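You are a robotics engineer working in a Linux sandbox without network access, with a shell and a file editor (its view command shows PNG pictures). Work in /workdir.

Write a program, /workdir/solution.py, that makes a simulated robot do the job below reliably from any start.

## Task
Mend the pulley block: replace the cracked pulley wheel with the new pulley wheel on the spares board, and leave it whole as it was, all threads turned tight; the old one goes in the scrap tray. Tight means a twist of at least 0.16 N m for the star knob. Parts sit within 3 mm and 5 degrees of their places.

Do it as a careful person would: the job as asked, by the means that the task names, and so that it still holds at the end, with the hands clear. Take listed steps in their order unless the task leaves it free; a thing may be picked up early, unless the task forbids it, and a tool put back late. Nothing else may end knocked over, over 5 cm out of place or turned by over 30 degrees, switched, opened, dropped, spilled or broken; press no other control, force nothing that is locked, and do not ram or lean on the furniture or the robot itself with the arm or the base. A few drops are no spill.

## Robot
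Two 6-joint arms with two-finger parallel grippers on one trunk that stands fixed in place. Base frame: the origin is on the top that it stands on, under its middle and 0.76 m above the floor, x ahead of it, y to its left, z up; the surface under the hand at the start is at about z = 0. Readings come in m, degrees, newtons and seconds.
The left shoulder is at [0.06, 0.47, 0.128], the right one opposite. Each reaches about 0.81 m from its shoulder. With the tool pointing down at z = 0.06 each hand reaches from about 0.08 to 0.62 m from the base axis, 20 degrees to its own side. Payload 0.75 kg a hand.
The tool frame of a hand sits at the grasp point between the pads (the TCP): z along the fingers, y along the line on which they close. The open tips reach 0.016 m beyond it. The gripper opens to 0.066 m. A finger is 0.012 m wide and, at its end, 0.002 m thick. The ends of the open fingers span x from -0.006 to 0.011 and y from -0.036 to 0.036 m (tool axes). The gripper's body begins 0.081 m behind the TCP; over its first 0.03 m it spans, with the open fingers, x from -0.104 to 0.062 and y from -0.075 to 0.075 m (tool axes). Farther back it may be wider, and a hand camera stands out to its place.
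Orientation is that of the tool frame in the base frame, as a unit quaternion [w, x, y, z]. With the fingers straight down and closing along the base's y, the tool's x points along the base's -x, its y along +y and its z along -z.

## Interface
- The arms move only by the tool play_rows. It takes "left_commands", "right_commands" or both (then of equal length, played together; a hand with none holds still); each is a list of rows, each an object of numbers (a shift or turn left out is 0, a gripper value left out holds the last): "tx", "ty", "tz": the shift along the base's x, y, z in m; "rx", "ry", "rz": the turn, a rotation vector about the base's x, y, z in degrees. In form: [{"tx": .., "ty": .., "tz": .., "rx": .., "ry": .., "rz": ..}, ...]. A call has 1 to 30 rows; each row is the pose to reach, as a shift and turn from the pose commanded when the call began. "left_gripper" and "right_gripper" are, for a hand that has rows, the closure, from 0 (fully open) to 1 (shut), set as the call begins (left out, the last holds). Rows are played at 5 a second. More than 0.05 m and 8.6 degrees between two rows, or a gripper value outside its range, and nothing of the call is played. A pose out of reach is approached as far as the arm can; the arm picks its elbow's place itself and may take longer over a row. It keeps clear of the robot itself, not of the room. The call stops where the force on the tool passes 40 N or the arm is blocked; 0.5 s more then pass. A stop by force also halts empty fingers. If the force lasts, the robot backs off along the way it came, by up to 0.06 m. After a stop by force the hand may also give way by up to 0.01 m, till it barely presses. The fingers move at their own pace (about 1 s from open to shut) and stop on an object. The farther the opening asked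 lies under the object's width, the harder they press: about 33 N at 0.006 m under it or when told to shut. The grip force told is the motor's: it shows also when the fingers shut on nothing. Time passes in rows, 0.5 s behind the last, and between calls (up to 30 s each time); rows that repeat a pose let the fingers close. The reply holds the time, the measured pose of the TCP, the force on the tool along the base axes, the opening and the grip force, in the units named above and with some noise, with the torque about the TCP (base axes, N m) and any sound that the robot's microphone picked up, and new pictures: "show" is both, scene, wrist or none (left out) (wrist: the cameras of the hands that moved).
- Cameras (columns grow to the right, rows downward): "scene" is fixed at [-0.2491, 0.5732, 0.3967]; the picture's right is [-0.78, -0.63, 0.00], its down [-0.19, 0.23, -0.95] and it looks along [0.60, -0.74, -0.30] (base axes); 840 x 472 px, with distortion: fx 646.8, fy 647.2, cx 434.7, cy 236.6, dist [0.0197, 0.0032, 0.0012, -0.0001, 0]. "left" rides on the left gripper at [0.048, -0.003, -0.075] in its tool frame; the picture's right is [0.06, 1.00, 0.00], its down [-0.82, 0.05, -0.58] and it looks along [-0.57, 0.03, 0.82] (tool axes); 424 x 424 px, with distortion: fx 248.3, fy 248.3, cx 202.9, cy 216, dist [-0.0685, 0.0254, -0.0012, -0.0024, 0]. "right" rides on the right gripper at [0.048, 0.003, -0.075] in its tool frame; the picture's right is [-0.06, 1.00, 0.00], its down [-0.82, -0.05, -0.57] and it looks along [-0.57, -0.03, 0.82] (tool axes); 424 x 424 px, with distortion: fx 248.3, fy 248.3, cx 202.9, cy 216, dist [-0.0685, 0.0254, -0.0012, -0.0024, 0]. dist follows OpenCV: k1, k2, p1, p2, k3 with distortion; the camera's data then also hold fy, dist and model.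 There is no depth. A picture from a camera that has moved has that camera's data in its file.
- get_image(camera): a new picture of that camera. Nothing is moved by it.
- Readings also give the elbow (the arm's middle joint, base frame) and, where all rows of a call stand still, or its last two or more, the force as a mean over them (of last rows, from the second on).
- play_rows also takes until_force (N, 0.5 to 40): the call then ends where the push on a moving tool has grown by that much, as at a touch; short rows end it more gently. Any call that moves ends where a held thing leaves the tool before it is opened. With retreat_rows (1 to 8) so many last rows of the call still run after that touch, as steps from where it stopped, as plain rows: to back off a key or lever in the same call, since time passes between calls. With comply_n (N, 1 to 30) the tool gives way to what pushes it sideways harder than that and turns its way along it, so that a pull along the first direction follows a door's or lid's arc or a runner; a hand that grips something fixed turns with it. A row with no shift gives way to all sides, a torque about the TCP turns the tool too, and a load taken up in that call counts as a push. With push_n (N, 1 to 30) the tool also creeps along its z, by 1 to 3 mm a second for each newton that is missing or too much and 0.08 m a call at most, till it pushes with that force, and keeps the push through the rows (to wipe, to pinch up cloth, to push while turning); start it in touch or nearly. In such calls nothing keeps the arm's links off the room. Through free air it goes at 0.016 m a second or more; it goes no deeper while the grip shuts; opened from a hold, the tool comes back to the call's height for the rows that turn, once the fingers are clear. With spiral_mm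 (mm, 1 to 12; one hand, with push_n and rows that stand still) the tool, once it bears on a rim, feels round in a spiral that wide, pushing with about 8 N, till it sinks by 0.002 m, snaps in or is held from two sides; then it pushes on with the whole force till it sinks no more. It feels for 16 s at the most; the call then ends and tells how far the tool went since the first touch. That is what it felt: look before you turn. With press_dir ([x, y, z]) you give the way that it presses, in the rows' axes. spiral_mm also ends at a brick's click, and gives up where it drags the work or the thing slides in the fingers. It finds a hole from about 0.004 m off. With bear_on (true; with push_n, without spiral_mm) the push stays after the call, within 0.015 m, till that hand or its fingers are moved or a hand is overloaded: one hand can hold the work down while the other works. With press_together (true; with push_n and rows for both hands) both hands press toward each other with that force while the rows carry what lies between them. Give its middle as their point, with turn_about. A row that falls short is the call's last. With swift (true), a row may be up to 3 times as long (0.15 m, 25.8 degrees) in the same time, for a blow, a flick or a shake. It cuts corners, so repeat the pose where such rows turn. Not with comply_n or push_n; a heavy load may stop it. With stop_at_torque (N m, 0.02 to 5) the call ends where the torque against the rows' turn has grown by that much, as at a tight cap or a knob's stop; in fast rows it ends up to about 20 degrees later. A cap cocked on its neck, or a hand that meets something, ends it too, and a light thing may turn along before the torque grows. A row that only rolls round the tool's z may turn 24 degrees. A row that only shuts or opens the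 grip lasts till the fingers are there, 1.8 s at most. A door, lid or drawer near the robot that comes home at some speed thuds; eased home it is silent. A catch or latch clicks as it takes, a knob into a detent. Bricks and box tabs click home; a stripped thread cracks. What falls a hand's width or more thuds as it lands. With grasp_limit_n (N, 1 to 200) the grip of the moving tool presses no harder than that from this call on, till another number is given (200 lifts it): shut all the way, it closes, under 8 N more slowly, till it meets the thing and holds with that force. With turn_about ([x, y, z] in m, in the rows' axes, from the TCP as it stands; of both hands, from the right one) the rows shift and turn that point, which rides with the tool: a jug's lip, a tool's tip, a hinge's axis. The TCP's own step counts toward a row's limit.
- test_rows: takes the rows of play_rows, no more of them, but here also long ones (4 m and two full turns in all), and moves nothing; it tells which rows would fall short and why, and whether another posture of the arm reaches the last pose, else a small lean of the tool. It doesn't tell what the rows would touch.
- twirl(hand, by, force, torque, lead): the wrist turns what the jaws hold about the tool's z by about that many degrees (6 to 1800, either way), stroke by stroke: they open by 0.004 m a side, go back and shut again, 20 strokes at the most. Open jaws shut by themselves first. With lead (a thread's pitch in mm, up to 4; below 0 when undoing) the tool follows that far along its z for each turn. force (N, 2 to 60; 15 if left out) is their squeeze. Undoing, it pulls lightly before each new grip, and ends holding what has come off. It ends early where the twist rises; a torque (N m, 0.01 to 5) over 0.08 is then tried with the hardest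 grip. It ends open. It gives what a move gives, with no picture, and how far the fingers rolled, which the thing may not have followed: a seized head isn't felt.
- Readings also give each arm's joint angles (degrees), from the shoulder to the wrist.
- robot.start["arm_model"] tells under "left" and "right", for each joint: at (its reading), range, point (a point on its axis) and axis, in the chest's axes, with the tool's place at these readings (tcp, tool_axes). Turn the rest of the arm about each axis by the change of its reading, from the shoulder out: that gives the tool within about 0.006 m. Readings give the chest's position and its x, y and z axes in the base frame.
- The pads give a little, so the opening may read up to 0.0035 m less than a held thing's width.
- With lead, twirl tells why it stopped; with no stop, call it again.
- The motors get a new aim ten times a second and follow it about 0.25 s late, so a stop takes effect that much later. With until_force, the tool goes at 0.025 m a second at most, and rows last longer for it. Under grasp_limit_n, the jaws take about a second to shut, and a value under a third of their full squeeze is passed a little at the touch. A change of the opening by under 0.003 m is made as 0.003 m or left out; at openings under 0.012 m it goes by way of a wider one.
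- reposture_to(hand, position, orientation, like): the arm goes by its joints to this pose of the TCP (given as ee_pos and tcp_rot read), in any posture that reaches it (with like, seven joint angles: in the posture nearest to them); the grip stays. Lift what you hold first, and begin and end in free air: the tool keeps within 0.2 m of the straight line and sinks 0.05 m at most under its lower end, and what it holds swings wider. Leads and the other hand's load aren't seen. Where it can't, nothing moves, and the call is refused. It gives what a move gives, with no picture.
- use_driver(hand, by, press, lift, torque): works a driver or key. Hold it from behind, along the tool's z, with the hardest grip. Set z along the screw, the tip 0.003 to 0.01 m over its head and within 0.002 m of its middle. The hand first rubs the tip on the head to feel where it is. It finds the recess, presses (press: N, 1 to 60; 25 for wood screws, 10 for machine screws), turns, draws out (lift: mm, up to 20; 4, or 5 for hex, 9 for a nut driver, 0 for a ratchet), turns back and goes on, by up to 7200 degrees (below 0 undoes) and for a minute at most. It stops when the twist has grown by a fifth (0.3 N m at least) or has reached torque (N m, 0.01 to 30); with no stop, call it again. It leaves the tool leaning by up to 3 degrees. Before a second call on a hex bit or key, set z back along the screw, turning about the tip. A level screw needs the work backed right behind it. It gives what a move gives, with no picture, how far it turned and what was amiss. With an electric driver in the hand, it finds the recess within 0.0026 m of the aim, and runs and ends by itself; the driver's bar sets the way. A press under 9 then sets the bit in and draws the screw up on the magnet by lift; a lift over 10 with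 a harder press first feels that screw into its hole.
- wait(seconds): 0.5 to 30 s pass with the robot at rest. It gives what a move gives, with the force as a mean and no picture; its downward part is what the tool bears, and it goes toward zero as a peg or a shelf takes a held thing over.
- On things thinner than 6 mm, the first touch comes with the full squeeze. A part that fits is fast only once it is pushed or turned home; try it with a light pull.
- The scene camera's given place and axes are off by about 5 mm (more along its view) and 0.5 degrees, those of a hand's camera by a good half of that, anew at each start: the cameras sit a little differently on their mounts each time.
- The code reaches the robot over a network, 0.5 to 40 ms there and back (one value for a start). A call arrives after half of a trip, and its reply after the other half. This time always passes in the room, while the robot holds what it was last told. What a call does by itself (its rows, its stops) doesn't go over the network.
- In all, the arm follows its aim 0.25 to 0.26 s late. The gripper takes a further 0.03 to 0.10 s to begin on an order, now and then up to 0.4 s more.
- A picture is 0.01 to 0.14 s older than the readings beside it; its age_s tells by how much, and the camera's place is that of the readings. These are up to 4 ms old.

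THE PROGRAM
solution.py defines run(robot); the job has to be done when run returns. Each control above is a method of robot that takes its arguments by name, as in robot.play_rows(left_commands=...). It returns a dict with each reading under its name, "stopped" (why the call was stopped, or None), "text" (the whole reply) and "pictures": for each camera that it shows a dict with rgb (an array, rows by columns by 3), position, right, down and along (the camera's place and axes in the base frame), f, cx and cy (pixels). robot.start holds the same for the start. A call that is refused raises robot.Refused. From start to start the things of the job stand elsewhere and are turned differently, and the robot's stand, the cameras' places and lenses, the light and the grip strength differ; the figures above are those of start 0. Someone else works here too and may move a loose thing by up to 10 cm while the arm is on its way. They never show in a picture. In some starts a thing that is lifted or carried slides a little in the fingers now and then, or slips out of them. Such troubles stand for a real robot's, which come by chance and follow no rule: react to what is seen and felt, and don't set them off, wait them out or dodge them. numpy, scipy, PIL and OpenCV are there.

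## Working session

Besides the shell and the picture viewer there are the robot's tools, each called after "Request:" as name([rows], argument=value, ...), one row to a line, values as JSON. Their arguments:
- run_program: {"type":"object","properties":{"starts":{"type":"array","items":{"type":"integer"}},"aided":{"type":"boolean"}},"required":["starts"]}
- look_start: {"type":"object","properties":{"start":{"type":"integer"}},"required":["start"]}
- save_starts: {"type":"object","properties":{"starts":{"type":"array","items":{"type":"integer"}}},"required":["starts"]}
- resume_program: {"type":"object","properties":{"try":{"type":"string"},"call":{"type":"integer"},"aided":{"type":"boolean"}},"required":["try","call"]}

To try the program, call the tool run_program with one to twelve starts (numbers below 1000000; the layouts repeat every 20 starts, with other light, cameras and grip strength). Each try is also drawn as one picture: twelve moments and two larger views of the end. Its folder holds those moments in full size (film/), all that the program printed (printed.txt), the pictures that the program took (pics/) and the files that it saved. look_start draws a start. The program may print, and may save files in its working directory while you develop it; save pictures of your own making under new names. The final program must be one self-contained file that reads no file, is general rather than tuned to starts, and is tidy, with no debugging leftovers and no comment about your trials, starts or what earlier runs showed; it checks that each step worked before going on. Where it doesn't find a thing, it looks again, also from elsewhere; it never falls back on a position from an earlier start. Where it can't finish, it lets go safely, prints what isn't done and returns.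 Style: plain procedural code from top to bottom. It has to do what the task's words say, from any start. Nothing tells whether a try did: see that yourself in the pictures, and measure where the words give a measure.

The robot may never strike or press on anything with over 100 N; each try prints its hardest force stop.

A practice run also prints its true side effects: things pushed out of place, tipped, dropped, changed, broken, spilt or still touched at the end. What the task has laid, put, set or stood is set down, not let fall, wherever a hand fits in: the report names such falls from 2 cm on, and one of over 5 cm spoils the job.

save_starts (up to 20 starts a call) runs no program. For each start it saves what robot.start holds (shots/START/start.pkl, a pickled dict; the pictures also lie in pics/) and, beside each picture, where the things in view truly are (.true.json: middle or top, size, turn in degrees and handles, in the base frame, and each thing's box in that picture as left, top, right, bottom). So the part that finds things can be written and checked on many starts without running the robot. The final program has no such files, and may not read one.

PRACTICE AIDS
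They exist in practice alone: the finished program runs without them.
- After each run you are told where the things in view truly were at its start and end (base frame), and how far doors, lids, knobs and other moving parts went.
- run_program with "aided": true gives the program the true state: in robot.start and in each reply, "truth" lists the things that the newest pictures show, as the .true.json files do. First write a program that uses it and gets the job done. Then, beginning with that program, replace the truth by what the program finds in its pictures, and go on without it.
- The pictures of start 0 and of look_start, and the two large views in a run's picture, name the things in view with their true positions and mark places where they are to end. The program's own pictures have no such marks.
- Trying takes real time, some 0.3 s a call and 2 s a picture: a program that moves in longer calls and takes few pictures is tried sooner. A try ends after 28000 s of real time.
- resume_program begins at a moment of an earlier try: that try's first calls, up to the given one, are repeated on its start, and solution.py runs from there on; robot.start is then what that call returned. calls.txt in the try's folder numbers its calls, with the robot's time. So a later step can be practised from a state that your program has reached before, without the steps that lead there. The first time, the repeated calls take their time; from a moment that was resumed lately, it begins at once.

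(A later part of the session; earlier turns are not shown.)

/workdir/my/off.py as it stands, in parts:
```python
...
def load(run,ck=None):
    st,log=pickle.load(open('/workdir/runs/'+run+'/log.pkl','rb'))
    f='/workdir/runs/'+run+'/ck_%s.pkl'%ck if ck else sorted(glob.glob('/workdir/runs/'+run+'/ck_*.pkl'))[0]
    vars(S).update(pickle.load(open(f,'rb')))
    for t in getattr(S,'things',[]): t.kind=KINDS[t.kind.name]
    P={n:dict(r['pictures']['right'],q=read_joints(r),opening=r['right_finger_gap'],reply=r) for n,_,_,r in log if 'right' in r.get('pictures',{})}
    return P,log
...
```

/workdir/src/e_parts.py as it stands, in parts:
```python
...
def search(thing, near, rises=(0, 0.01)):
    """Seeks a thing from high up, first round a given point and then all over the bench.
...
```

```bash
cd /workdir && grep -v '^ *$' runs/016_start8/printed.txt | cut -c1-900; python3 - <<'E'
import pickle,re
for d,l,rel,t in pickle.load(open('/workdir/runs/016_start8/tests.pkl','rb')):
    m=re.search(r'rows? (\d+)',t)
    print(d,l,rel, .27-.01*int(m.group(1)) if m else None, t[:150].replace('\n',' | ') if rel in(0,) else '')
E
```

```text
{'stopped': None, 'text': "right hand would fall short: row 3, 4 (row 3: the arm would meet the robot's body; short by 0.011 m and 0.0 degrees; no clear posture reaches the last pose from here; it does with the tool turned by [-11.0, 10.0, -2.0] degrees about the base axes)", 'right hand would fall short': "row 3, 4 (row 3: the arm would meet the robot's body; short by 0.011 m and 0.0 degrees; no clear posture reaches the last pose from here; it does with the tool turned by [-11.0, 10.0, -2.0] degrees about the base axes)", 'truth': [{'name': 'pulley bracket', 'centre': [0.216, -0.08, 0.038], 'size': [0.23, 0.09, 0.076], 'yaw': -134.0, 'tilt':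 0, 'foot_top_z': [0.0, 0.076]}, {'name': 'brass spacer', 'centre': [0.25, -0.044, 0.046], 'size': [0.019, 0.019, 0.009], 'yaw': -134.0, 'tilt': 0, 'foot_top_z': [0.041, 0.05]}, {'name': 'pulley wheel', 'centre': [0.25, -0.044, 0.031], 'size': [0.05
{'stopped': None, 'text': 'every row is in reach', 'every row is in reach': '', 'truth': [{'name': 'pulley bracket', 'centre': [0.216, -0.08, 0.038], 'size': [0.23, 0.09, 0.076], 'yaw': -134.0, 'tilt': 0, 'foot_top_z': [0.0, 0.076]}, {'name': 'brass spacer', 'centre': [0.25, -0.044, 0.046], 'size': [0.019, 0.019, 0.009], 'yaw': -134.0, 'tilt': 0, 'foot_top_z': [0.041, 0.05]}, {'name': 'pulley wheel', 'centre': [0.25, -0.044, 0.031], 'size': [0.056, 0.056, 0.02], 'yaw': -134.0, 'tilt': 0, 'foot_top_z': [0.021, 0.041]}, {'name': 'nylon washer', 'centre': [0.25, -0.044, 0.062], 'size': [0.023, 0.023, 0.008], 'yaw': -134.0, 'tilt': 0, 'foot_top_z': [0.058, 0.066]}, {'name': 'brass spacer', 'centre': [0.181, -0.116, 0.046], 'size': [0.019, 0.019, 0.009], 'yaw': -134.0, 'tilt': 0, 'foot_top_z': [0.041, 0.05]}, {'name': 'pulley wheel', 'centre': [0.221, -0.402, 0.019], 'size': [0.056, 0.056, 0.
7.479734182357788
done
calls 1 real 9 sim 3.1
25 -10 -120 0.18000000000000002 
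25 -10 -90 0.17 
25 -10 -60 0.17 
25 -10 -30 0.14 
25 -10 0 0.12000000000000002 right hand would fall short: row 15, 16, 17 (row 15: the arm would meet the robot's body; short by 0.009 m and 0.0 degrees; no clear posture reaches t
25 -10 30 0.15000000000000002 
25 -10 60 0.17 
25 -10 90 0.17 
25 -10 120 0.18000000000000002 
25 0 -120 0.17 
25 0 -90 0.17 
25 0 -60 0.17 
25 0 -30 0.15000000000000002 
25 0 0 0.13 right hand would fall short: row 14, 15, 16, 17 (row 14: the arm would meet the robot's body; short by 0.008 m and 0.0 degrees; no clear posture reach
25 0 30 0.16000000000000003 
25 0 60 0.17 
25 0 90 0.17 
25 0 120 0.17 
25 10 -120 0.17 
25 10 -90 0.17 
25 10 -60 0.18000000000000002 
25 10 -30 0.16000000000000003 
25 10 0 0.14 right hand would fall short: row 13, 14, 15, 16, 17 (row 13: the arm would meet the robot's body; short by 0.007 m and 0.0 degrees; no clear posture r
25 10 30 0.17 
25 10 60 0.18000000000000002 
25 10 90 0.17 
25 10 120 0.16000000000000003 
80 -10 -120 0.17 
80 -10 -90 0.16000000000000003 
80 -10 -60 0.16000000000000003 
80 -10 -30 0.14 
80 -10 0 0.12000000000000002 right hand would fall short: row 15, 16, 17 (row 15: the arm would meet the robot's body; short by 0.006 m and 0.0 degrees; no clear posture reaches t
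80 -10 30 0.14 
80 -10 60 0.16000000000000003 
80 -10 90 0.16000000000000003 
80 -10 120 0.26 
80 0 -120 0.16000000000000003 
80 0 -90 0.16000000000000003 
80 0 -60 0.16000000000000003 
80 0 -30 0.15000000000000002 
80 0 0 0.13 right hand would fall short: row 14, 15, 16, 17 (row 14: the arm would meet the robot's body; short by 0.005 m and 0.0 degrees; no clear posture reach
80 0 30 0.15000000000000002 
80 0 60 0.16000000000000003 
80 0 90 0.16000000000000003 
80 0 120 0.26 
80 10 -120 0.16000000000000003 
80 10 -90 0.16000000000000003 
80 10 -60 0.17 
80 10 -30 0.16000000000000003 
80 10 0 0.16000000000000003 right hand would fall short: row 11, 12, 13, 14, 15, 16, 17 (row 11: the arm would meet the robot's body; short by 0.011 m and 0.0 degrees; no clear p
80 10 30 0.16000000000000003 
80 10 60 0.16000000000000003 
80 10 90 0.16000000000000003 
80 10 120 0.26 
```

```bash
cd /workdir && python3 - <<'E'
import pickle,re
for d,l,rel,t in pickle.load(open('/workdir/runs/016_start8/tests.pkl','rb')):
    if rel==120 and d==80: print(t[:250])
E
grep -v '^ *$' runs/015_start10/printed.txt | awk '$1>=565 && $1<=590' | cut -c1-200; grep -v '^ *$' runs/015_start10/printed.txt | grep -A12 'park(star knob)' | cut -c1-200 | grep -E 'find|free_spot|lower'
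```

```text
right hand would fall short: row 1, 2, 3, 4, 5, 6, 7, 8, 9, 10, 11, 12, 13, 14, 15, 16, 17 (row 1: joint 6 at its end (1 is at the shoulder); short by 0.095 m and 60.0 degrees; no clear posture reaches the last pose from here)
right hand would fall short: row 1, 2, 3, 4, 5, 6, 7, 8, 9, 10, 11, 12, 13, 14, 15, 16, 17 (row 1: joint 6 at its end (1 is at the shoulder); short by 0.09 m and 56.0 degrees; no clear posture reaches the last pose from here)
right hand would fall short: row 1, 2, 3, 4, 5, 6, 7, 8, 9, 10, 11, 12, 13, 14, 15, 16, 17 (row 1: joint 6 at its end (1 is at the shoulder); short by 0.085 m and 53.0 degrees; no clear posture reaches the last pose from here)
  565 turn_knob(star knob, 0, 3) -> -0.1327 hand [49.1 -2.  83.8] h64 z[-0.6 -0.8] q7 -103 gap 36.0 F[5.5, 5.5, -6.9] M[-0.23, 0.29, 0.52]
 566 grip(0.0552) -> None hand [49.5 -1.5 84.6] h62 z[-0.4 -0.8] q7 -101 gap 55.0 F[-1.8, -0.1, -6.1] M[0.12, -0.22, 0.02]
567 > put_on(star knob)
 567 > sight_block()
  569 track_block(pic, 8) -> True <[ 319.5 -161.3    0. ] y92 t0.0> true ([0.31, -0.147, 0.038], -86.0, 0)
 569 > take(star knob, None, 0)
  569 > locate(star knob)
   571 find(star knob, pic, <[ 229.5 -251.5   -0.2] y93 t0.0>, 0.02, 30) -> None 
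   571 > search(star knob, [ 0.23 -0.25 -0.  ])
    573 find(star knob, pic, <[ 229.5 -251.5    0. ] y0 t0.0>, 0.2, 180, 0.0024, 0.4, [..]) -> <[ 183.6 -260.7   -0. ] y-27 t0.0> 75 0.99 true-est [-5.6  9.7  0.3] yaw 65.0 tilt 0
    575 find(star knob, pic, <[ 183.6 -260.7   -0. ] y-27 t0.0>, 0.02, 30) -> <[ 184.9 -260.    -0.2] y-27 t0.0> 75 0.99 true-est [-6.9  9.   0.5] yaw 65.0 tilt 0
  575 > try_to_take(star knob, 93.37, 0)
   576 grip(0.0542) -> None hand [-95.1 141.7 148. ] h-1 z[-0.6  0.4] q7 -34 gap 55.0 F[1.5, -0.5, 4.9] M[-0.15, 0.15, 0.02]
   578 creep(0.0638, 0.002) -> -0.001044 hand [-93.4 136.6  64.8] h1 z[ 0.3 -0.4] q7 -35 gap 55.0 F[0.4, -0.7, -8.4] M[0.27, -0.06, -0.04]
   579 find(star knob, pic, <[ 184.9 -260.    -0.2] y-27 t0.0>, 0.01) -> <[ 185.  -259.1   -0.3] y-27 t0.1> 61 0.80 true-est [-7.   8.1  0.5] yaw 65.0 tilt 0
   583 settle(<[ 185.  -259.1   47.8] y-87 t180.0>) -> None hand [-92.3 137.7  47.9] h1 z[ 0.1 -0.1] q7 -35 gap 55.0 F[2.4, 1.0, 5.8] M[-0.15, 0.19, 0.0]
   584 creep(0.0193, 0.002) -> -1.962e-05 hand [-92.9 138.3  19.3] h1 z[-0.1 -0.4] q7 -35 gap 55.0 F[0.3, 1.4, 5.1] M[-0.23, 0.08, 0.03]
   585 grip(0) -> None hand [-93.  138.2  18.9] h1 z[ 0.1 -0.3] q7 -35 gap 36.4 F[1.4, 1.3, 11.7] M[-0.2, 0.06, 0.04]
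   586 creep(0.03486) -> -0.0006214 hand [-92.3 137.   35.5] h1 z[-0.  -0.5] q7 -35 gap 36.4 F[0.6, -0.1, -8.5] M[0.2, -0.14, 0.02]
  587 find(star knob, pic, <[ 186.2 -258.2   16.5] y93 t0.1>, 0.008, 6) -> <[ 186.2 -257.8   17. ] y93 t0.2> 55 0.90 true-est [-7.2  8.9 -0.8] yaw 65.0 tilt 0
 587 check_hold(star knob) -> pic <[-0.6  0.1 18.7] y-180 t179.6>
 587 > start_thread(star knob)
  587 > line_up(star knob, 117.5, 0)
    590 find(star knob, pic, <[ 320.7 -212.    85.1] y-150 t0.6>, 0.008, 6) -> <[ 320.9 -212.    85.4] y-150 t0.6> 54 0.86 true-est [-9.1 14.   0.9] yaw -178.0 tilt 1
   590 check_hold(star knob) -> pic <[-0.4  0.1 18.3] y-179 t179.6>
   590 track_block(pic, 1) -> True <[ 319.3 -160.4    0. ] y92 t0.0> true ([0.31, -0.147, 0.038], -86.0, 0)
  106 free_spot(star knob) -> <[ 230. -250.    0.] y93 t0.0> 
   109 find(star knob, pic, <[ 229.4 -249.2   42.7] y93 t0.1>, 0.008, 6) -> <[ 229.4 -248.9   42.2] y93 t0.1> 62 0.95 true-est [-8.4 10.9  0.1] yaw 65.0 tilt 1
  109 > lower(star knob, <[ 230.  -250.6   18.8] y-86 t179.7>, 0)
   115 find(star knob, pic, <[ 229.9 -250.2   -0. ] y93 t0.0>, 0.02, 30) -> <[ 229.5 -251.5   -0.2] y93 t0.0> 71 0.93 true-est [-7.5 11.5  0.4] yaw 65.0 tilt 0
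  188 free_spot(star knob) -> <[255.  -5.   0.] y92 t0.0> 
   191 find(star knob, pic, <[253.9  -5.   41. ] y92 t0.4>, 0.008, 6) -> <[253.9  -5.   40.7] y92 t0.4> 60 0.97 true-est [-15.   10.9  -1.5] yaw 4.0 tilt 1
  191 > lower(star knob, <[255.   -5.1  18.5] y-87 t179.9>, 0)
   197 find(star knob, pic, <[254.7  -4.8   0. ] y93 t0.0>, 0.02, 30) -> <[254.9  -5.4  -0.1] y93 t0.0> 74 0.97 true-est [-14.9  11.4   0.3] yaw 5.0 tilt 0
```

```bash
cd /workdir && grep -v '^ *$' runs/015_start15/printed.txt | awk '$1>=300 && $1<=530' | grep -vE 'grip\(|> locate|> sight' | cut -c1-185 | head -120
```

```text
  300 track_block(pic, 8) -> True <[ 296.4 -100.7    0. ] y66 t0.0> true ([0.304, -0.099, 0.038], -114.0, 0)
 300 > take(new wheel, 91.46, -10)
   302 find(new wheel, pic, <[ 303.4 -376.2    9.4] y0 t0.0>, 0.02, 12) -> <[ 303.5 -376.1    9.2] y0 t0.0> 104 0.96 true-est [ 8.5  1.1 -0.2] yaw -112.0 tilt 0
  302 > try_to_take(new wheel, 91.46, -10)
   305 creep(0.06754, 0.002) -> 0.0008644 hand [-244.2 -116.4   66.7] h26 z[-9.1 -4. ] q7 -58 gap 64.0 F[0.6, -0.5, -8.1] M[0.1, -0.22, 0.01]
   306 find(new wheel, pic, <[ 303.5 -376.1    9.2] y0 t0.0>, 0.01) -> <[ 303.8 -376.     8.9] y0 t0.0> 86 0.80 true-est [8.2 1.  0.1] yaw -112.0 tilt 0
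   309 settle(<[ 303.7 -371.3   51.3] y-89 t170.0>) -> None hand [-243.6 -118.7   52.1] h25 z[-8.9 -4.5] q7 -57 gap 64.0 F[1.1, -0.5, 5.8] M[-0.12, 0.24, -0.08]
   310 creep(0.02831, 0.002) -> 0.0002788 hand [-243.9 -117.9   28.6] h26 z[-9.2 -4.1] q7 -56 gap 64.0 F[0.4, 0.2, 5.6] M[-0.09, 0.23, -0.08]
   312 creep(0.04409) -> 0.001655 hand [-244.2 -116.4   42.4] h26 z[-9.1 -4.2] q7 -57 gap 55.7 F[0.8, 0.5, -9.6] M[0.08, -0.23, 0.07]
  313 find(new wheel, pic, <[ 302.2 -375.4   23.4] y91 t0.3>, 0.008, 6) -> <[ 302.2 -376.4   23.1] y91 t0.2> 74 0.75 true-est [ 7.8  1.4 -0.1] yaw -115.0 tilt 0
 313 check_hold(new wheel) -> pic <[ 1.8  0.  20.1] y180 t169.8>
 313 > park(new wheel)
  313 free_spot(new wheel) -> <[ 155. -270.    0.] y66 t0.0> 
   315 find(new wheel, pic, <[ 155.  -270.6   39.8] y66 t0.2>, 0.008, 6) -> <[ 155.  -270.6   39.7] y66 t0.3> 66 0.67 true-est [8.  1.6 0.3] yaw -141.0 tilt 0
  315 check_hold(new wheel) -> pic <[ 1.8 -0.  20.3] y180 t169.9>
  315 > lower(new wheel, <[ 157.2 -265.2   19.6] y-114 t169.9>, 0)
   317 creep(0.01813, 0.002) -> 0.0008085 hand [-207.6   59.1   18.9] h0 z[-10.2   0.2] q7 -2 gap 55.6 F[0.5, -2.5, 11.9] M[-0.37, 0.06, 0.01]
   319 creep(0.04303, 0.004) -> 0.0006734 hand [-208.    59.    42.4] h0 z[-10.    0.3] q7 -2 gap 64.5 F[0.6, -0.4, -8.1] M[0.23, -0.08, 0.0]
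   321 find(new wheel, pic, <[ 154.8 -270.3   -0. ] y66 t0.0>, 0.02, 12) -> <[ 157.  -271.6   -0.3] y66 t0.0> 103 0.95 true-est [7.  1.6 0.3] yaw -141.0 tilt 0
 321 > take(new wheel)
   323 find(new wheel, pic, <[ 157.  -271.6   -0.3] y66 t0.0>, 0.02, 12) -> <[ 157.3 -272.    -0.5] y66 t0.0> 106 0.98 true-est [6.7 2.  0.5] yaw -141.0 tilt 0
  323 > try_to_take(new wheel, 65.65, 0)
   326 creep(0.05829, 0.002) -> 0.0006018 hand [-211.6   55.6   57.7] h-0 z[-0.3  0. ] q7 -3 gap 64.5 F[0.9, 1.1, -8.0] M[0.27, -0.06, -0.06]
   327 find(new wheel, pic, <[ 157.3 -272.    -0.5] y66 t0.0>, 0.01) -> <[ 157.1 -271.6   -0.6] y66 t0.0> 80 0.74 true-est [6.9 1.7 0.6] yaw -141.0 tilt 0
   330 settle(<[ 158.4 -268.9   42.3] y-114 t180.0>) -> None hand [-210.1   56.3   42.2] h-0 z[0.1 0. ] q7 -2 gap 64.5 F[1.4, 1.3, 5.8] M[-0.21, 0.18, -0.04]
   331 creep(0.0193, 0.002) -> -6.626e-05 hand [-209.7   56.3   19.2] h-0 z[0.1 0. ] q7 -2 gap 64.5 F[0.6, 0.5, 6.1] M[-0.21, 0.17, -0.03]
   333 creep(0.03503) -> 0.0006802 hand [-210.8   56.4   34.4] h0 z[-0.4 -0.2] q7 -2 gap 55.2 F[1.3, 0.7, -9.3] M[0.23, -0.06, -0.05]
  334 find(new wheel, pic, <[ 156.9 -272.5   14.9] y66 t0.5>, 0.008, 6) -> <[ 156.8 -272.6    6.4] y66 t0.2> 76 0.75 true-est [7.2 1.6 0.6] yaw -145.0 tilt 0
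 334 check_hold(new wheel) -> pic <[ 3.5  0.  28.2] y-180 t179.4>
 334 > park(new wheel)
  334 free_spot(new wheel) -> <[ 155. -270.    0.] y66 t0.0> 
   336 find(new wheel, pic, <[ 154.5 -270.6   30.6] y66 t0.2>, 0.008, 6) -> <[ 154.5 -270.6   30.6] y66 t0.2> 75 0.74 true-est [7.5 1.7 0.4] yaw -145.0 tilt 0
  336 check_hold(new wheel) -> pic <[ 3.5  0.  28.2] y-180 t179.4>
  336 > lower(new wheel, <[ 156.4 -266.5   28.1] y-114 t179.4>, 0)
   338 creep(0.02662, 0.002) -> 0.0006584 hand [-208.    59.7   27.3] h0 z[-0.4 -0.3] q7 -1 gap 55.2 F[1.1, -0.4, 10.4] M[-0.18, 0.34, 0.01]
   340 creep(0.05127, 0.004) -> 0.0001075 hand [-208.6   59.1   51.2] h-0 z[-0.7 -0.4] q7 -1 gap 64.3 F[0.9, 0.5, -8.0] M[0.3, -0.06, -0.06]
   342 find(new wheel, pic, <[ 154.9 -269.    -0. ] y66 t0.0>, 0.02, 12) -> <[ 155.3 -269.7   -0.3] y66 t0.0> 106 0.98 true-est [6.7 1.7 0.3] yaw -145.0 tilt 0
 342 > take(new wheel)
   344 find(new wheel, pic, <[ 155.3 -269.7   -0.3] y66 t0.0>, 0.02, 12) -> <[ 154.6 -269.3   -0.5] y66 t0.0> 106 0.98 true-est [7.4 1.4 0.5] yaw -145.0 tilt 0
  344 > try_to_take(new wheel, 65.65, 0)
   347 creep(0.05829, 0.002) -> 0.0008422 hand [-209.4   60.2   57.5] h-0 z[ 0.  -0.1] q7 -1 gap 64.3 F[0.2, 0.4, -9.2] M[0.27, -0.07, -0.01]
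   348 find(new wheel, pic, <[ 154.6 -269.3   -0.5] y66 t0.0>, 0.01) -> <[ 154.9 -269.2   -0.6] y66 t0.1> 85 0.79 true-est [7.1 1.2 0.6] yaw -145.0 tilt 0
   351 settle(<[ 156.2 -266.5   42.3] y-114 t180.0>) -> None hand [-209.    59.5   41.5] h-0 z[ 0.1 -0. ] q7 -2 gap 64.3 F[1.7, 0.6, 5.5] M[-0.21, 0.15, 0.02]
   352 creep(0.0193, 0.002) -> -5.622e-05 hand [-209.2   59.5   19.2] h-0 z[ 0.  -0.1] q7 -1 gap 64.3 F[0.9, 0.9, 6.4] M[-0.2, 0.14, -0.02]
   354 creep(0.03475) -> -0.0001606 hand [-208.9   59.6   34.9] h0 z[-0.  -0.4] q7 -1 gap 55.2 F[0.1, 0.8, -10.0] M[0.25, -0.1, -0.06]
  355 find(new wheel, pic, <[ 155.1 -268.5   15.8] y66 t0.2>, 0.008, 6) -> <[ 155.2 -268.5   15.6] y66 t0.2> 71 0.72 true-est [7.8 1.5 0.4] yaw -145.0 tilt 0
 355 check_hold(new wheel) -> pic <[ 2.4 -0.  19.5] y-180 t179.6>
 355 > fit_on(new wheel)
  355 > line_up(new wheel, 0, 0)
    357 find(new wheel, pic, <[ 277.2 -147.5   85.7] y66 t0.8>, 0.008, 6) -> <[ 277.2 -147.5   85.8] y66 t0.6> 70 0.71 true-est [7.8 1.4 0.2] yaw -145.0 tilt 1
   357 check_hold(new wheel) -> pic <[ 2.4 -0.  19.4] y-180 t179.5>
   357 track_block(pic, 1) -> True <[ 296.6 -100.6    0. ] y66 t0.0> true ([0.304, -0.099, 0.038], -114.0, 0)
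  362 settle(<[ 276.9 -143.9   99.4] y-114 t179.5>) -> None hand [-48.    0.5  99.9] h-0 z[-0.1 -0.3] q7 -10 gap 55.2 F[2.6, 1.2, 3.1] M[-0.18, 0.19, -0.07]
  363 creep(0.08941) -> 0.001564 hand [-47.2   0.4  91. ] h-0 z[ 0.2 -0.4] q7 -10 gap 55.2 F[1.6, 1.1, 3.2] M[-0.19, 0.21, 0.02]
  364 creep(0.07541) -> 0.001879 hand [-47.3   1.   77.3] h-0 z[ 0.2 -0.4] q7 -9 gap 55.2 F[1.7, 1.0, 4.5] M[-0.21, 0.16, -0.01]
  365 creep(0.03921) -> 0.003059 hand [-46.9   0.7  42.3] h0 z[-0.1 -0.6] q7 -9 gap 53.6 F[3.0, 1.0, 12.1] M[-0.23, 0.3, -0.05]
  367 creep(0.03921) -> -0.003858 hand [-46.5   0.1  43.1] h0 z[-0.1 -0.6] q7 -9 gap 53.6 F[-0.8, -2.8, -3.0] M[-0.05, -0.06, 0.06]
  369 creep(0.03921) -> -0.003351 hand [-46.7   0.3  42.6] h0 z[-0.1 -0.5] q7 -10 gap 53.6 F[-5.1, -9.9, -2.3] M[0.18, -0.19, 0.05]
  371 creep(0.1054) -> 0.001751 hand [-46.9   0.9 103.7] h0 z[-0.6 -0.5] q7 -10 gap 53.6 F[1.7, 1.5, -7.6] M[0.2, -0.2, -0.01]
  371 > line_up(new wheel, 0, 1)
    373 find(new wheel, pic, <[ 276.  -144.7   86.8] y66 t0.3>, 0.008, 6) -> None 75 0.75
   373 check_hold(new wheel) -> pic <[ 2.4 -0.  19.4] y-180 t179.5>
   373 track_block(pic, 1) -> True <[ 296.4 -100.5    0. ] y66 t0.0> true ([0.304, -0.099, 0.038], -114.0, 0)
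  378 settle(<[ 276.8 -143.8   99.4] y-114 t179.5>) -> None hand [-47.7   0.2 100.1] h-0 z[-0.1 -0.5] q7 -9 gap 53.6 F[1.6, 0.9, 4.4] M[-0.2, 0.2, -0.03]
  379 creep(0.08941) -> -4.449e-05 hand [-47.4   0.2  89.4] h0 z[-0.5 -0.4] q7 -10 gap 53.6 F[1.3, 1.4, 4.4] M[-0.24, 0.16, -0.02]
  380 creep(0.07541) -> 0.0002572 hand [-47.2   0.2  75.7] h0 z[-0.4 -0.4] q7 -10 gap 53.6 F[0.8, 1.1, 3.4] M[-0.27, 0.18, 0.01]
  381 creep(0.03921) -> 0.003086 hand [-46.6   0.5  42.3] h0 z[-0.3 -0.5] q7 -10 gap 53.6 F[2.7, 1.1, 14.7] M[-0.26, 0.35, 0.02]
  383 creep(0.03921) -> -0.003351 hand [-46.9   0.1  42.6] h0 z[-0.1 -0.5] q7 -9 gap 53.6 F[-3.3, -5.6, -4.1] M[0.19, -0.1, -0.03]
  385 creep(0.03921) -> -0.003044 hand [-46.7  -0.2  42.3] h0 z[ 0.  -0.4] q7 -10 gap 53.6 F[-2.5, -5.0, -2.6] M[0.2, -0.14, -0.02]
  387 creep(0.1054) -> 0.002616 hand [-47.5   0.7 102.8] h0 z[-0.8 -0.4] q7 -10 gap 53.6 F[0.9, 0.5, -6.9] M[0.2, -0.15, 0.0]
  387 > line_up(new wheel, 0, 2)
   387 > take_anew(new wheel)
    387 > park(new wheel)
     387 free_spot(new wheel) -> <[ 155. -270.    0.] y66 t0.0> 
      389 find(new wheel, pic, <[ 154.8 -270.1   41.7] y66 t0.1>, 0.008, 6) -> <[ 154.5 -270.4   40.1] y66 t0.2> 62 0.63 true-est [ 7.5  1.4 -0.1] yaw -144.0 tilt 0
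     389 check_hold(new wheel) -> pic <[ 2.9  0.2 21. ] y-180 t179.6>
     389 > lower(new wheel, <[ 156.2 -267.3   21. ] y-114 t179.6>, 0)
      391 creep(0.01947, 0.002) -> 0.001781 hand [-208.7   59.8   21.2] h0 z[-0.  -0.2] q7 -1 gap 53.6 F[0.1, 1.3, 17.7] M[-0.2, 0.56, 0.08]
      393 creep(0.04533, 0.004) -> -2.952e-05 hand [-209.1   58.9   45.4] h-0 z[ 0.2 -0.5] q7 -1 gap 62.6 F[0.8, 0.7, -8.8] M[0.23, -0.16, 0.05]
      395 find(new wheel, pic, <[ 154.9 -268.9    0. ] y66 t0.0>, 0.02, 12) -> <[ 155.1 -269.1   -0.3] y66 t0.0> 104 0.96 true-est [7.9 2.1 0.3] yaw -144.0 tilt 0
     397 track_block(pic, 8) -> True <[ 296.7 -101.     0. ] y66 t0.0> true ([0.304, -0.099, 0.038], -114.0, 0)
    397 > take(new wheel, None, 0)
      399 find(new wheel, pic, <[ 155.1 -269.1   -0.3] y66 t0.0>, 0.02, 12) -> <[ 155.  -268.7   -0.6] y66 t0.0> 107 0.99 true-est [8.  1.7 0.6] yaw -144.0 tilt 0
     399 > try_to_take(new wheel, 65.71, 0)
      402 creep(0.05829, 0.002) -> 0.0008053 hand [-208.6   60.2   57.5] h-0 z[-0.2 -0.1] q7 -1 gap 65.7 F[0.9, 0.6, -8.1] M[0.25, -0.07, -0.06]
      403 find(new wheel, pic, <[ 155.  -268.7   -0.6] y66 t0.0>, 0.01) -> <[ 155.3 -268.9   -0.7] y66 t0.1> 82 0.76 true-est [7.7 1.9 0.7] yaw -144.0 tilt 0
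      406 settle(<[ 156.5 -266.2   42.3] y-114 t180.0>) -> None hand [-208.1   59.6   42.2] h-0 z[-0.   0.1] q7 -2 gap 65.7 F[0.5, 0.5, 5.5] M[-0.19, 0.12, -0.09]
      407 creep(0.0193, 0.002) -> -0.0001499 hand [-208.3   59.6   19.2] h0 z[-0.   0.1] q7 -2 gap 65.7 F[0.4, 1.2, 6.5] M[-0.26, 0.12, 0.0]
      409 creep(0.03468) -> 0.00104 hand [-209.1   59.7   33.6] h-0 z[-0.2 -0.2] q7 -1 gap 55.2 F[-0.5, 0.5, -9.0] M[0.24, -0.09, -0.05]
     410 find(new wheel, pic, <[ 155.4 -269.3   14.5] y66 t0.1>, 0.008, 6) -> <[ 155.5 -269.3   14.4] y66 t0.1> 71 0.72 true-est [7.5 1.3 0.6] yaw -144.0 tilt 0
    410 check_hold(new wheel) -> pic <[ 2.7 -0.  19.4] y-180 t179.6>
    412 find(new wheel, pic, <[ 276.9 -147.4   85.7] y66 t0.6>, 0.008, 6) -> <[ 276.9 -147.4   85.7] y66 t0.6> 72 0.73 true-est [8.1 1.3 1.3] yaw -144.0 tilt 1
   412 check_hold(new wheel) -> pic <[ 2.7 -0.  19.4] y-180 t179.6>
   412 track_block(pic, 1) -> True <[ 296.5 -100.6    0. ] y66 t0.0> true ([0.304, -0.099, 0.038], -114.0, 0)
  414 settle(<[ 276.9 -143.6   99.4] y-114 t179.6>) -> None hand [-47.6   0.   98.7] h-0 z[-0.3 -0.1] q7 -10 gap 55.2 F[1.6, 1.6, 4.3] M[-0.19, 0.19, 0.01]
  415 creep(0.08942) -> 0.0006202 hand [-47.1   1.   90. ] h-0 z[-0.3 -0.1] q7 -10 gap 55.2 F[0.6, 0.8, 4.2] M[-0.22, 0.21, 0.0]
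  416 creep(0.07542) -> 0.0006163 hand [-47.1   0.6  76. ] h0 z[-0.2 -0.3] q7 -10 gap 55.2 F[1.5, 1.2, 3.8] M[-0.26, 0.12, -0.01]
  417 creep(0.03922) -> 0.001161 hand [-47.1   0.7  40.4] h0 z[-0.2 -0.3] q7 -10 gap 55.2 F[1.3, 1.1, 4.3] M[-0.21, 0.11, 0.01]
   418 find(new wheel, pic, <[ 275.4 -145.8   20.8] y66 t0.2>, 0.008, 6) -> <[ 275.3 -145.8   20.9] y66 t0.2> 52 0.72 true-est [7.7 1.9 0.1] yaw -144.0 tilt 0
  418 check_hold(new wheel) -> pic <[ 2.7 -0.  19.3] y-180 t179.5>
  420 creep(0.06408, 0.004) -> 0.002119 hand [-48.4   1.9  62. ] h0 z[-1.  -0.3] q7 -9 gap 64.3 F[0.7, -1.5, -6.8] M[0.21, -0.1, 0.01]
420 > put_on(spacer)
  422 track_block(pic, 8) -> True <[ 296.3 -100.4    0. ] y66 t0.0> true ([0.304, -0.099, 0.038], -114.0, 0)
 422 > take(spacer, None, 0)
   424 find(spacer, pic, <[ 126.4 -152.7   -1.2] y66 t13.1>, 0.02, 12) -> <[ 126.  -153.1   -0.5] y66 t13.1> 44 0.85 true-est [7.2 1.1 1.2] yaw -114.0 tilt 0
  424 > try_to_take(spacer, 65.68, 0)
   427 creep(0.04629, 0.002) -> 0.0001782 hand [-116.2  133.7   46.1] h0 z[-0.1 -0.1] q7 12 gap 35.1 F[-0.7, 2.1, -7.4] M[0.26, -0.11, -0.01]
   428 find(spacer, pic, <[ 126.  -153.1   -0.5] y66 t13.1>, 0.01) -> <[ 125.3 -154.3   -0.4] y66 t1.1> 44 0.85 true-est [7.7 1.4 0.9] yaw -114.0 tilt 0
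   431 settle(<[ 126.5 -151.6   30.3] y-114 t180.0>) -> None hand [-116.8  133.3   30.2] h-0 z[0.2 0.5] q7 11 gap 35.1 F[1.1, 1.5, 4.0] M[-0.26, 0.14, -0.06]
   432 creep(0.0183, 0.002) -> 0.0006717 hand [-116.7  133.7   19. ] h0 z[-0.2  0. ] q7 11 gap 35.1 F[1.2, 0.4, 4.3] M[-0.2, 0.13, -0.03]
   434 creep(0.03455) -> 0.0006394 hand [-116.1  133.8   33.9] h0 z[ 0.1 -0.2] q7 12 gap 18.3 F[0.2, -0.2, -8.6] M[0.25, -0.1, 0.02]
  435 find(spacer, pic, <[ 125.4 -153.7   15.3] y66 t1.2>, 0.008, 6) -> <[ 125.7 -153.5   15.3] y66 t1.2> 36 0.88 true-est [7.3 1.6 0.2] yaw -114.0 tilt 0
 435 check_hold(spacer) -> pic <[ 2.8 -0.1 18.9] y-180 t178.7>
 435 > fit_on(spacer)
  435 > line_up(spacer, 0, 0)
    437 find(spacer, pic, <[ 276.4 -146.7   87.7] y66 t0.1>, 0.008, 6) -> <[ 276.4 -146.7   87.8] y66 t0.1> 34 0.83 true-est [ 7.6  1.6 -0.3] yaw -114.0 tilt 1
   437 check_hold(spacer) -> pic <[ 2.8 -0.1 18.8] y-180 t178.7>
   437 track_block(pic, 1) -> True <[ 296.4 -100.6    0. ] y66 t0.0> true ([0.304, -0.099, 0.038], -114.0, 0)
  441 settle(<[ 276.8 -143.2   98.7] y-114 t178.7>) -> None hand [-46.5   0.7  99.1] h-0 z[-0.9 -1.1] q7 -9 gap 18.3 F[1.6, 0.6, 5.1] M[-0.15, 0.23, -0.02]
  442 creep(0.08874) -> 0.0004957 hand [-46.7   0.8  89.2] h0 z[-1.1 -1.1] q7 -9 gap 18.3 F[1.2, 0.7, 5.2] M[-0.23, 0.14, -0.01]
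```

```bash
cd /workdir && for d in runs/015_start*; do echo -n "$(basename $d): "; grep -v '^ *$' $d/printed.txt | awk '/> screw_home/{f=1;n=0} f&&/turn_knob/{l=$0; if($0~/, [0-9][0-9][0-9]/||$0~/, -[0-9][0-9]/){n++}} f&&/^ [0-9]+ grip/{match(l,/hand \[[^]]*\]/); printf "%s strokes %d | ", substr(l,RSTART,RLENGTH),n; f=0}'; echo; done; grep -v '^ *$' runs/015_start10/printed.txt | awk '$1>=587' | grep -E 'turn_knob|comes_off|find\(star|STOP|creep' | cut -c1-190 | head -60
```

```text
015_start0: hand [49.8  0.7 86.1] strokes 15 | hand [-48.9   1.1  85.3] strokes 21 | 
015_start1: hand [49.9  0.1 86.4] strokes 20 | hand [-50.3   0.9  85.1] strokes 8 | 
015_start10: hand [49.1 -2.  83.8] strokes 18 | hand [-50.3  -0.6  83.9] strokes 11 | 
015_start11: hand [50.2 -0.4 85.7] strokes 16 | hand [-50.    0.   85.2] strokes 7 | 
015_start12: hand [50.2 -0.  86.3] strokes 7 | hand [-49.8   0.1  86.3] strokes 7 | 
015_start13: hand [49.8 -1.  85.6] strokes 25 | hand [-50.5  -0.5  85.2] strokes 11 | 
015_start14: hand [49.7 -0.2 84.8] strokes 10 | hand [-50.2  -0.3  84.4] strokes 7 | 
015_start15: hand [50.   0.  84.7] strokes 11 | hand [-50.4   0.5  84.3] strokes 7 | 
015_start6: hand [50.  -0.8 84.3] strokes 16 | hand [-49.8   1.   85.7] strokes 17 | 
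015_start7: hand [49.9 -0.4 85.1] strokes 10 | hand [-50.2   0.1  83.9] strokes 7 | 
015_start8: 
015_start9: hand [49.8  0.5 84.6] strokes 17 | hand [-49.8   1.5  86. ] strokes 15 | 
  587 find(star knob, pic, <[ 186.2 -258.2   16.5] y93 t0.1>, 0.008, 6) -> <[ 186.2 -257.8   17. ] y93 t0.2> 55 0.90 true-est [-7.2  8.9 -0.8] yaw 65.0 tilt 0
    590 find(star knob, pic, <[ 320.7 -212.    85.1] y-150 t0.6>, 0.008, 6) -> <[ 320.9 -212.    85.4] y-150 t0.6> 54 0.86 true-est [-9.1 14.   0.9] yaw -178.0 tilt 1
  591 creep(0.1187, 0.002) -> 1.496e-05 hand [-50.5  -2.2 118.6] h117 z[0.4 0.3] q7 -167 gap 36.4 F[-0.7, 0.5, -8.5] M[0.22, -0.14, -0.01]
  597 creep(0.09133, 0.001) -> 0.0003939 hand [-50.6  -0.4  91.7] h118 z[ 0.2 -0.1] q7 -167 gap 36.4 F[2.7, 0.3, 9.0] M[-0.07, 0.3, 0.03]
   600 creep(0.09332, 0.002) -> 0.003622 hand [-51.3   1.   89.7] h146 z[-0.2  0.3] q7 165 gap 36.0 F[-5.0, -4.2, -19.1] M[0.05, -0.42, -0.11]
   601 creep(0.09008, 0.002) -> -0.0007796 hand [-51.1   1.1  89.3] h146 z[-0.2  0.3] q7 165 gap 36.1 F[0.3, -2.4, 9.4] M[-0.2, 0.23, 0.05]
  601 comes_off() -> False hand [-51.1   1.1  89.3] h146 z[-0.2  0.3] q7 165 gap 36.1 F[0.3, -2.4, 9.4] M[-0.2, 0.23, 0.05]
   604 find(star knob, pic, <[ 321.3 -210.3   71. ] y-122 t0.0>, 0.007, 30) -> <[ 320.  -211.9   72. ] y-122 t0.1> 70 0.92 true-est [-9.  13.9  1.3] yaw -150.0 tilt 0
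  609 turn_knob(star knob, -285.1, 15) -> -285.1 hand [-49.9   0.1  88.1] h161 z[-0.2 -0.1] q7 150 gap 36.0 F[0.9, 2.4, 3.8] M[-0.14, 0.27, 0.1]
   612 find(star knob, pic, <[ 320.  -211.9   70. ] y-47 t0.0>, 0.007, 30) -> <[ 320.1 -211.9   71.2] y-46 t0.1> 70 0.92 true-est [-9.1 13.9  1. ] yaw -75.0 tilt 0
  616 turn_knob(star knob, -300.6, 15) -> -300.6 hand [-49.6   0.2  87.3] h161 z[-0.3 -0.2] q7 150 gap 36.0 F[0.3, 0.3, 1.4] M[-0.02, 0.16, 0.07]
   619 find(star knob, pic, <[ 320.1 -211.9   69. ] y13 t0.0>, 0.007, 30) -> <[ 319.9 -212.1   70.1] y14 t0.1> 71 0.93 true-est [-8.9 14.1  1.1] yaw -15.0 tilt 0
  625 turn_knob(star knob, -300.7, 7) -> -301 hand [-50.    0.3  85. ] h161 z[-0.4  0.1] q7 150 gap 35.7 F[2.7, 2.1, 1.2] M[-0.14, 0.25, 0.13]
   628 find(star knob, pic, <[ 319.9 -212.1   67.9] y73 t0.0>, 0.007, 30) -> <[ 319.7 -212.1   69. ] y74 t0.1> 73 0.96 true-est [-8.8 14.1  1.2] yaw 46.0 tilt 0
  634 turn_knob(star knob, -300.9, 7) -> -300.5 hand [-49.8  -0.   85.8] h161 z[-0.2 -0.1] q7 150 gap 36.2 F[-1.7, -2.8, 4.2] M[0.05, -0.02, 0.09]
   637 find(star knob, pic, <[ 319.7 -212.1   66.9] y134 t0.0>, 0.007, 30) -> <[ 319.7 -212.1   67.9] y134 t0.1> 69 0.91 true-est [-8.7 14.1  0.4] yaw 106.0 tilt 0
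  642 turn_knob(star knob, -300.8, 7) -> -301 hand [-50.1   0.2  84.3] h161 z[-0.4 -0.1] q7 150 gap 36.1 F[-2.2, -2.3, 2.0] M[0.07, 0.0, 0.08]
   645 find(star knob, pic, <[ 319.7 -212.1   65.8] y-167 t0.0>, 0.007, 30) -> <[ 319.4 -212.    67. ] y-166 t0.1> 68 0.89 true-est [-8.4 14.   0.2] yaw 165.0 tilt 0
  651 turn_knob(star knob, -300.3, 7) -> -300.5 hand [-50.   -0.1  83.4] h161 z[-0.3 -0.3] q7 150 gap 36.2 F[5.9, 6.3, 7.2] M[-0.14, 0.24, 0.08]
   654 find(star knob, pic, <[ 319.4 -212.    64.8] y-107 t0.0>, 0.007, 30) -> <[ 319.6 -211.9   66. ] y-106 t0.1> 71 0.93 true-est [-8.7 13.9  0.3] yaw -135.0 tilt 0
    658 STOPPED stopped in row 7 (right hand): the torque grew by the amount asked; the commanded pose is now the measured one
  658 turn_knob(star knob, -300.3, 7) -> -38.64 hand [-50.2  -0.6  83.7] h63 z[-0.2 -0.2] q7 -112 gap 36.3 F[0.5, 2.2, -0.9] M[-0.22, 0.05, -0.25]
  659 turn_knob(star knob, -1.5, 3) -> -0.01988 hand [-50.2  -0.6  83.8] h63 z[-0.2 -0.1] q7 -112 gap 36.2 F[-0.9, -0.2, -7.2] M[0.09, 0.13, 0.01]
  660 turn_knob(star knob, -1.5, 3) -> -0.8111 hand [-50.3  -0.5  83.8] h62 z[-0.2 -0.2] q7 -111 gap 36.2 F[1.9, 0.1, -6.9] M[-0.11, 0.3, 0.3]
  661 turn_knob(star knob, -1.5, 3) -> -1.531 hand [-50.3  -0.6  83.9] h60 z[-0.3 -0.2] q7 -109 gap 36.2 F[-0.1, -1.7, -9.5] M[0.06, 0.27, 0.27]
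  662 turn_knob(star knob, -1.5, 3) -> -1.946 hand [-50.2  -0.5  83.8] h59 z[-0.4 -0.3] q7 -107 gap 36.2 F[1.2, 0.4, -8.0] M[-0.01, 0.31, 0.29]
  663 turn_knob(star knob, -1.5, 3) -> -1.343 hand [-50.3  -0.5  83.8] h57 z[-0.5 -0.4] q7 -106 gap 36.2 F[1.7, 0.8, -6.5] M[-0.07, 0.29, 0.32]
  664 turn_knob(star knob, -1.5, 3) -> -1.096 hand [-50.3  -0.5  83.9] h56 z[-0.4 -0.4] q7 -105 gap 36.2 F[-3.0, -1.9, -11.6] M[0.11, -0.13, 0.34]
  665 turn_knob(star knob, 0, 3) -> -0.1111 hand [-50.3  -0.5  83.9] h56 z[-0.4 -0.4] q7 -105 gap 36.2 F[0.1, 0.3, -8.5] M[-0.02, 0.28, 0.27]
  666 turn_knob(star knob, -1.5, 3) -> -0.7857 hand [-50.3  -0.5  83.9] h55 z[-0.5 -0.4] q7 -104 gap 36.2 F[-4.0, -2.7, -13.0] M[0.32, -0.11, 0.45]
  667 turn_knob(star knob, 0, 3) -> -0.3136 hand [-50.3  -0.6  83.9] h55 z[-0.6 -0.3] q7 -104 gap 36.3 F[-4.8, -3.6, -11.6] M[0.39, -0.13, 0.42]
  668 turn_knob(star knob, 0, 3) -> -0.2104 hand [-50.3  -0.6  83.9] h55 z[-0.7 -0.5] q7 -103 gap 36.3 F[-2.9, -3.2, -11.7] M[0.32, -0.14, 0.39]
```

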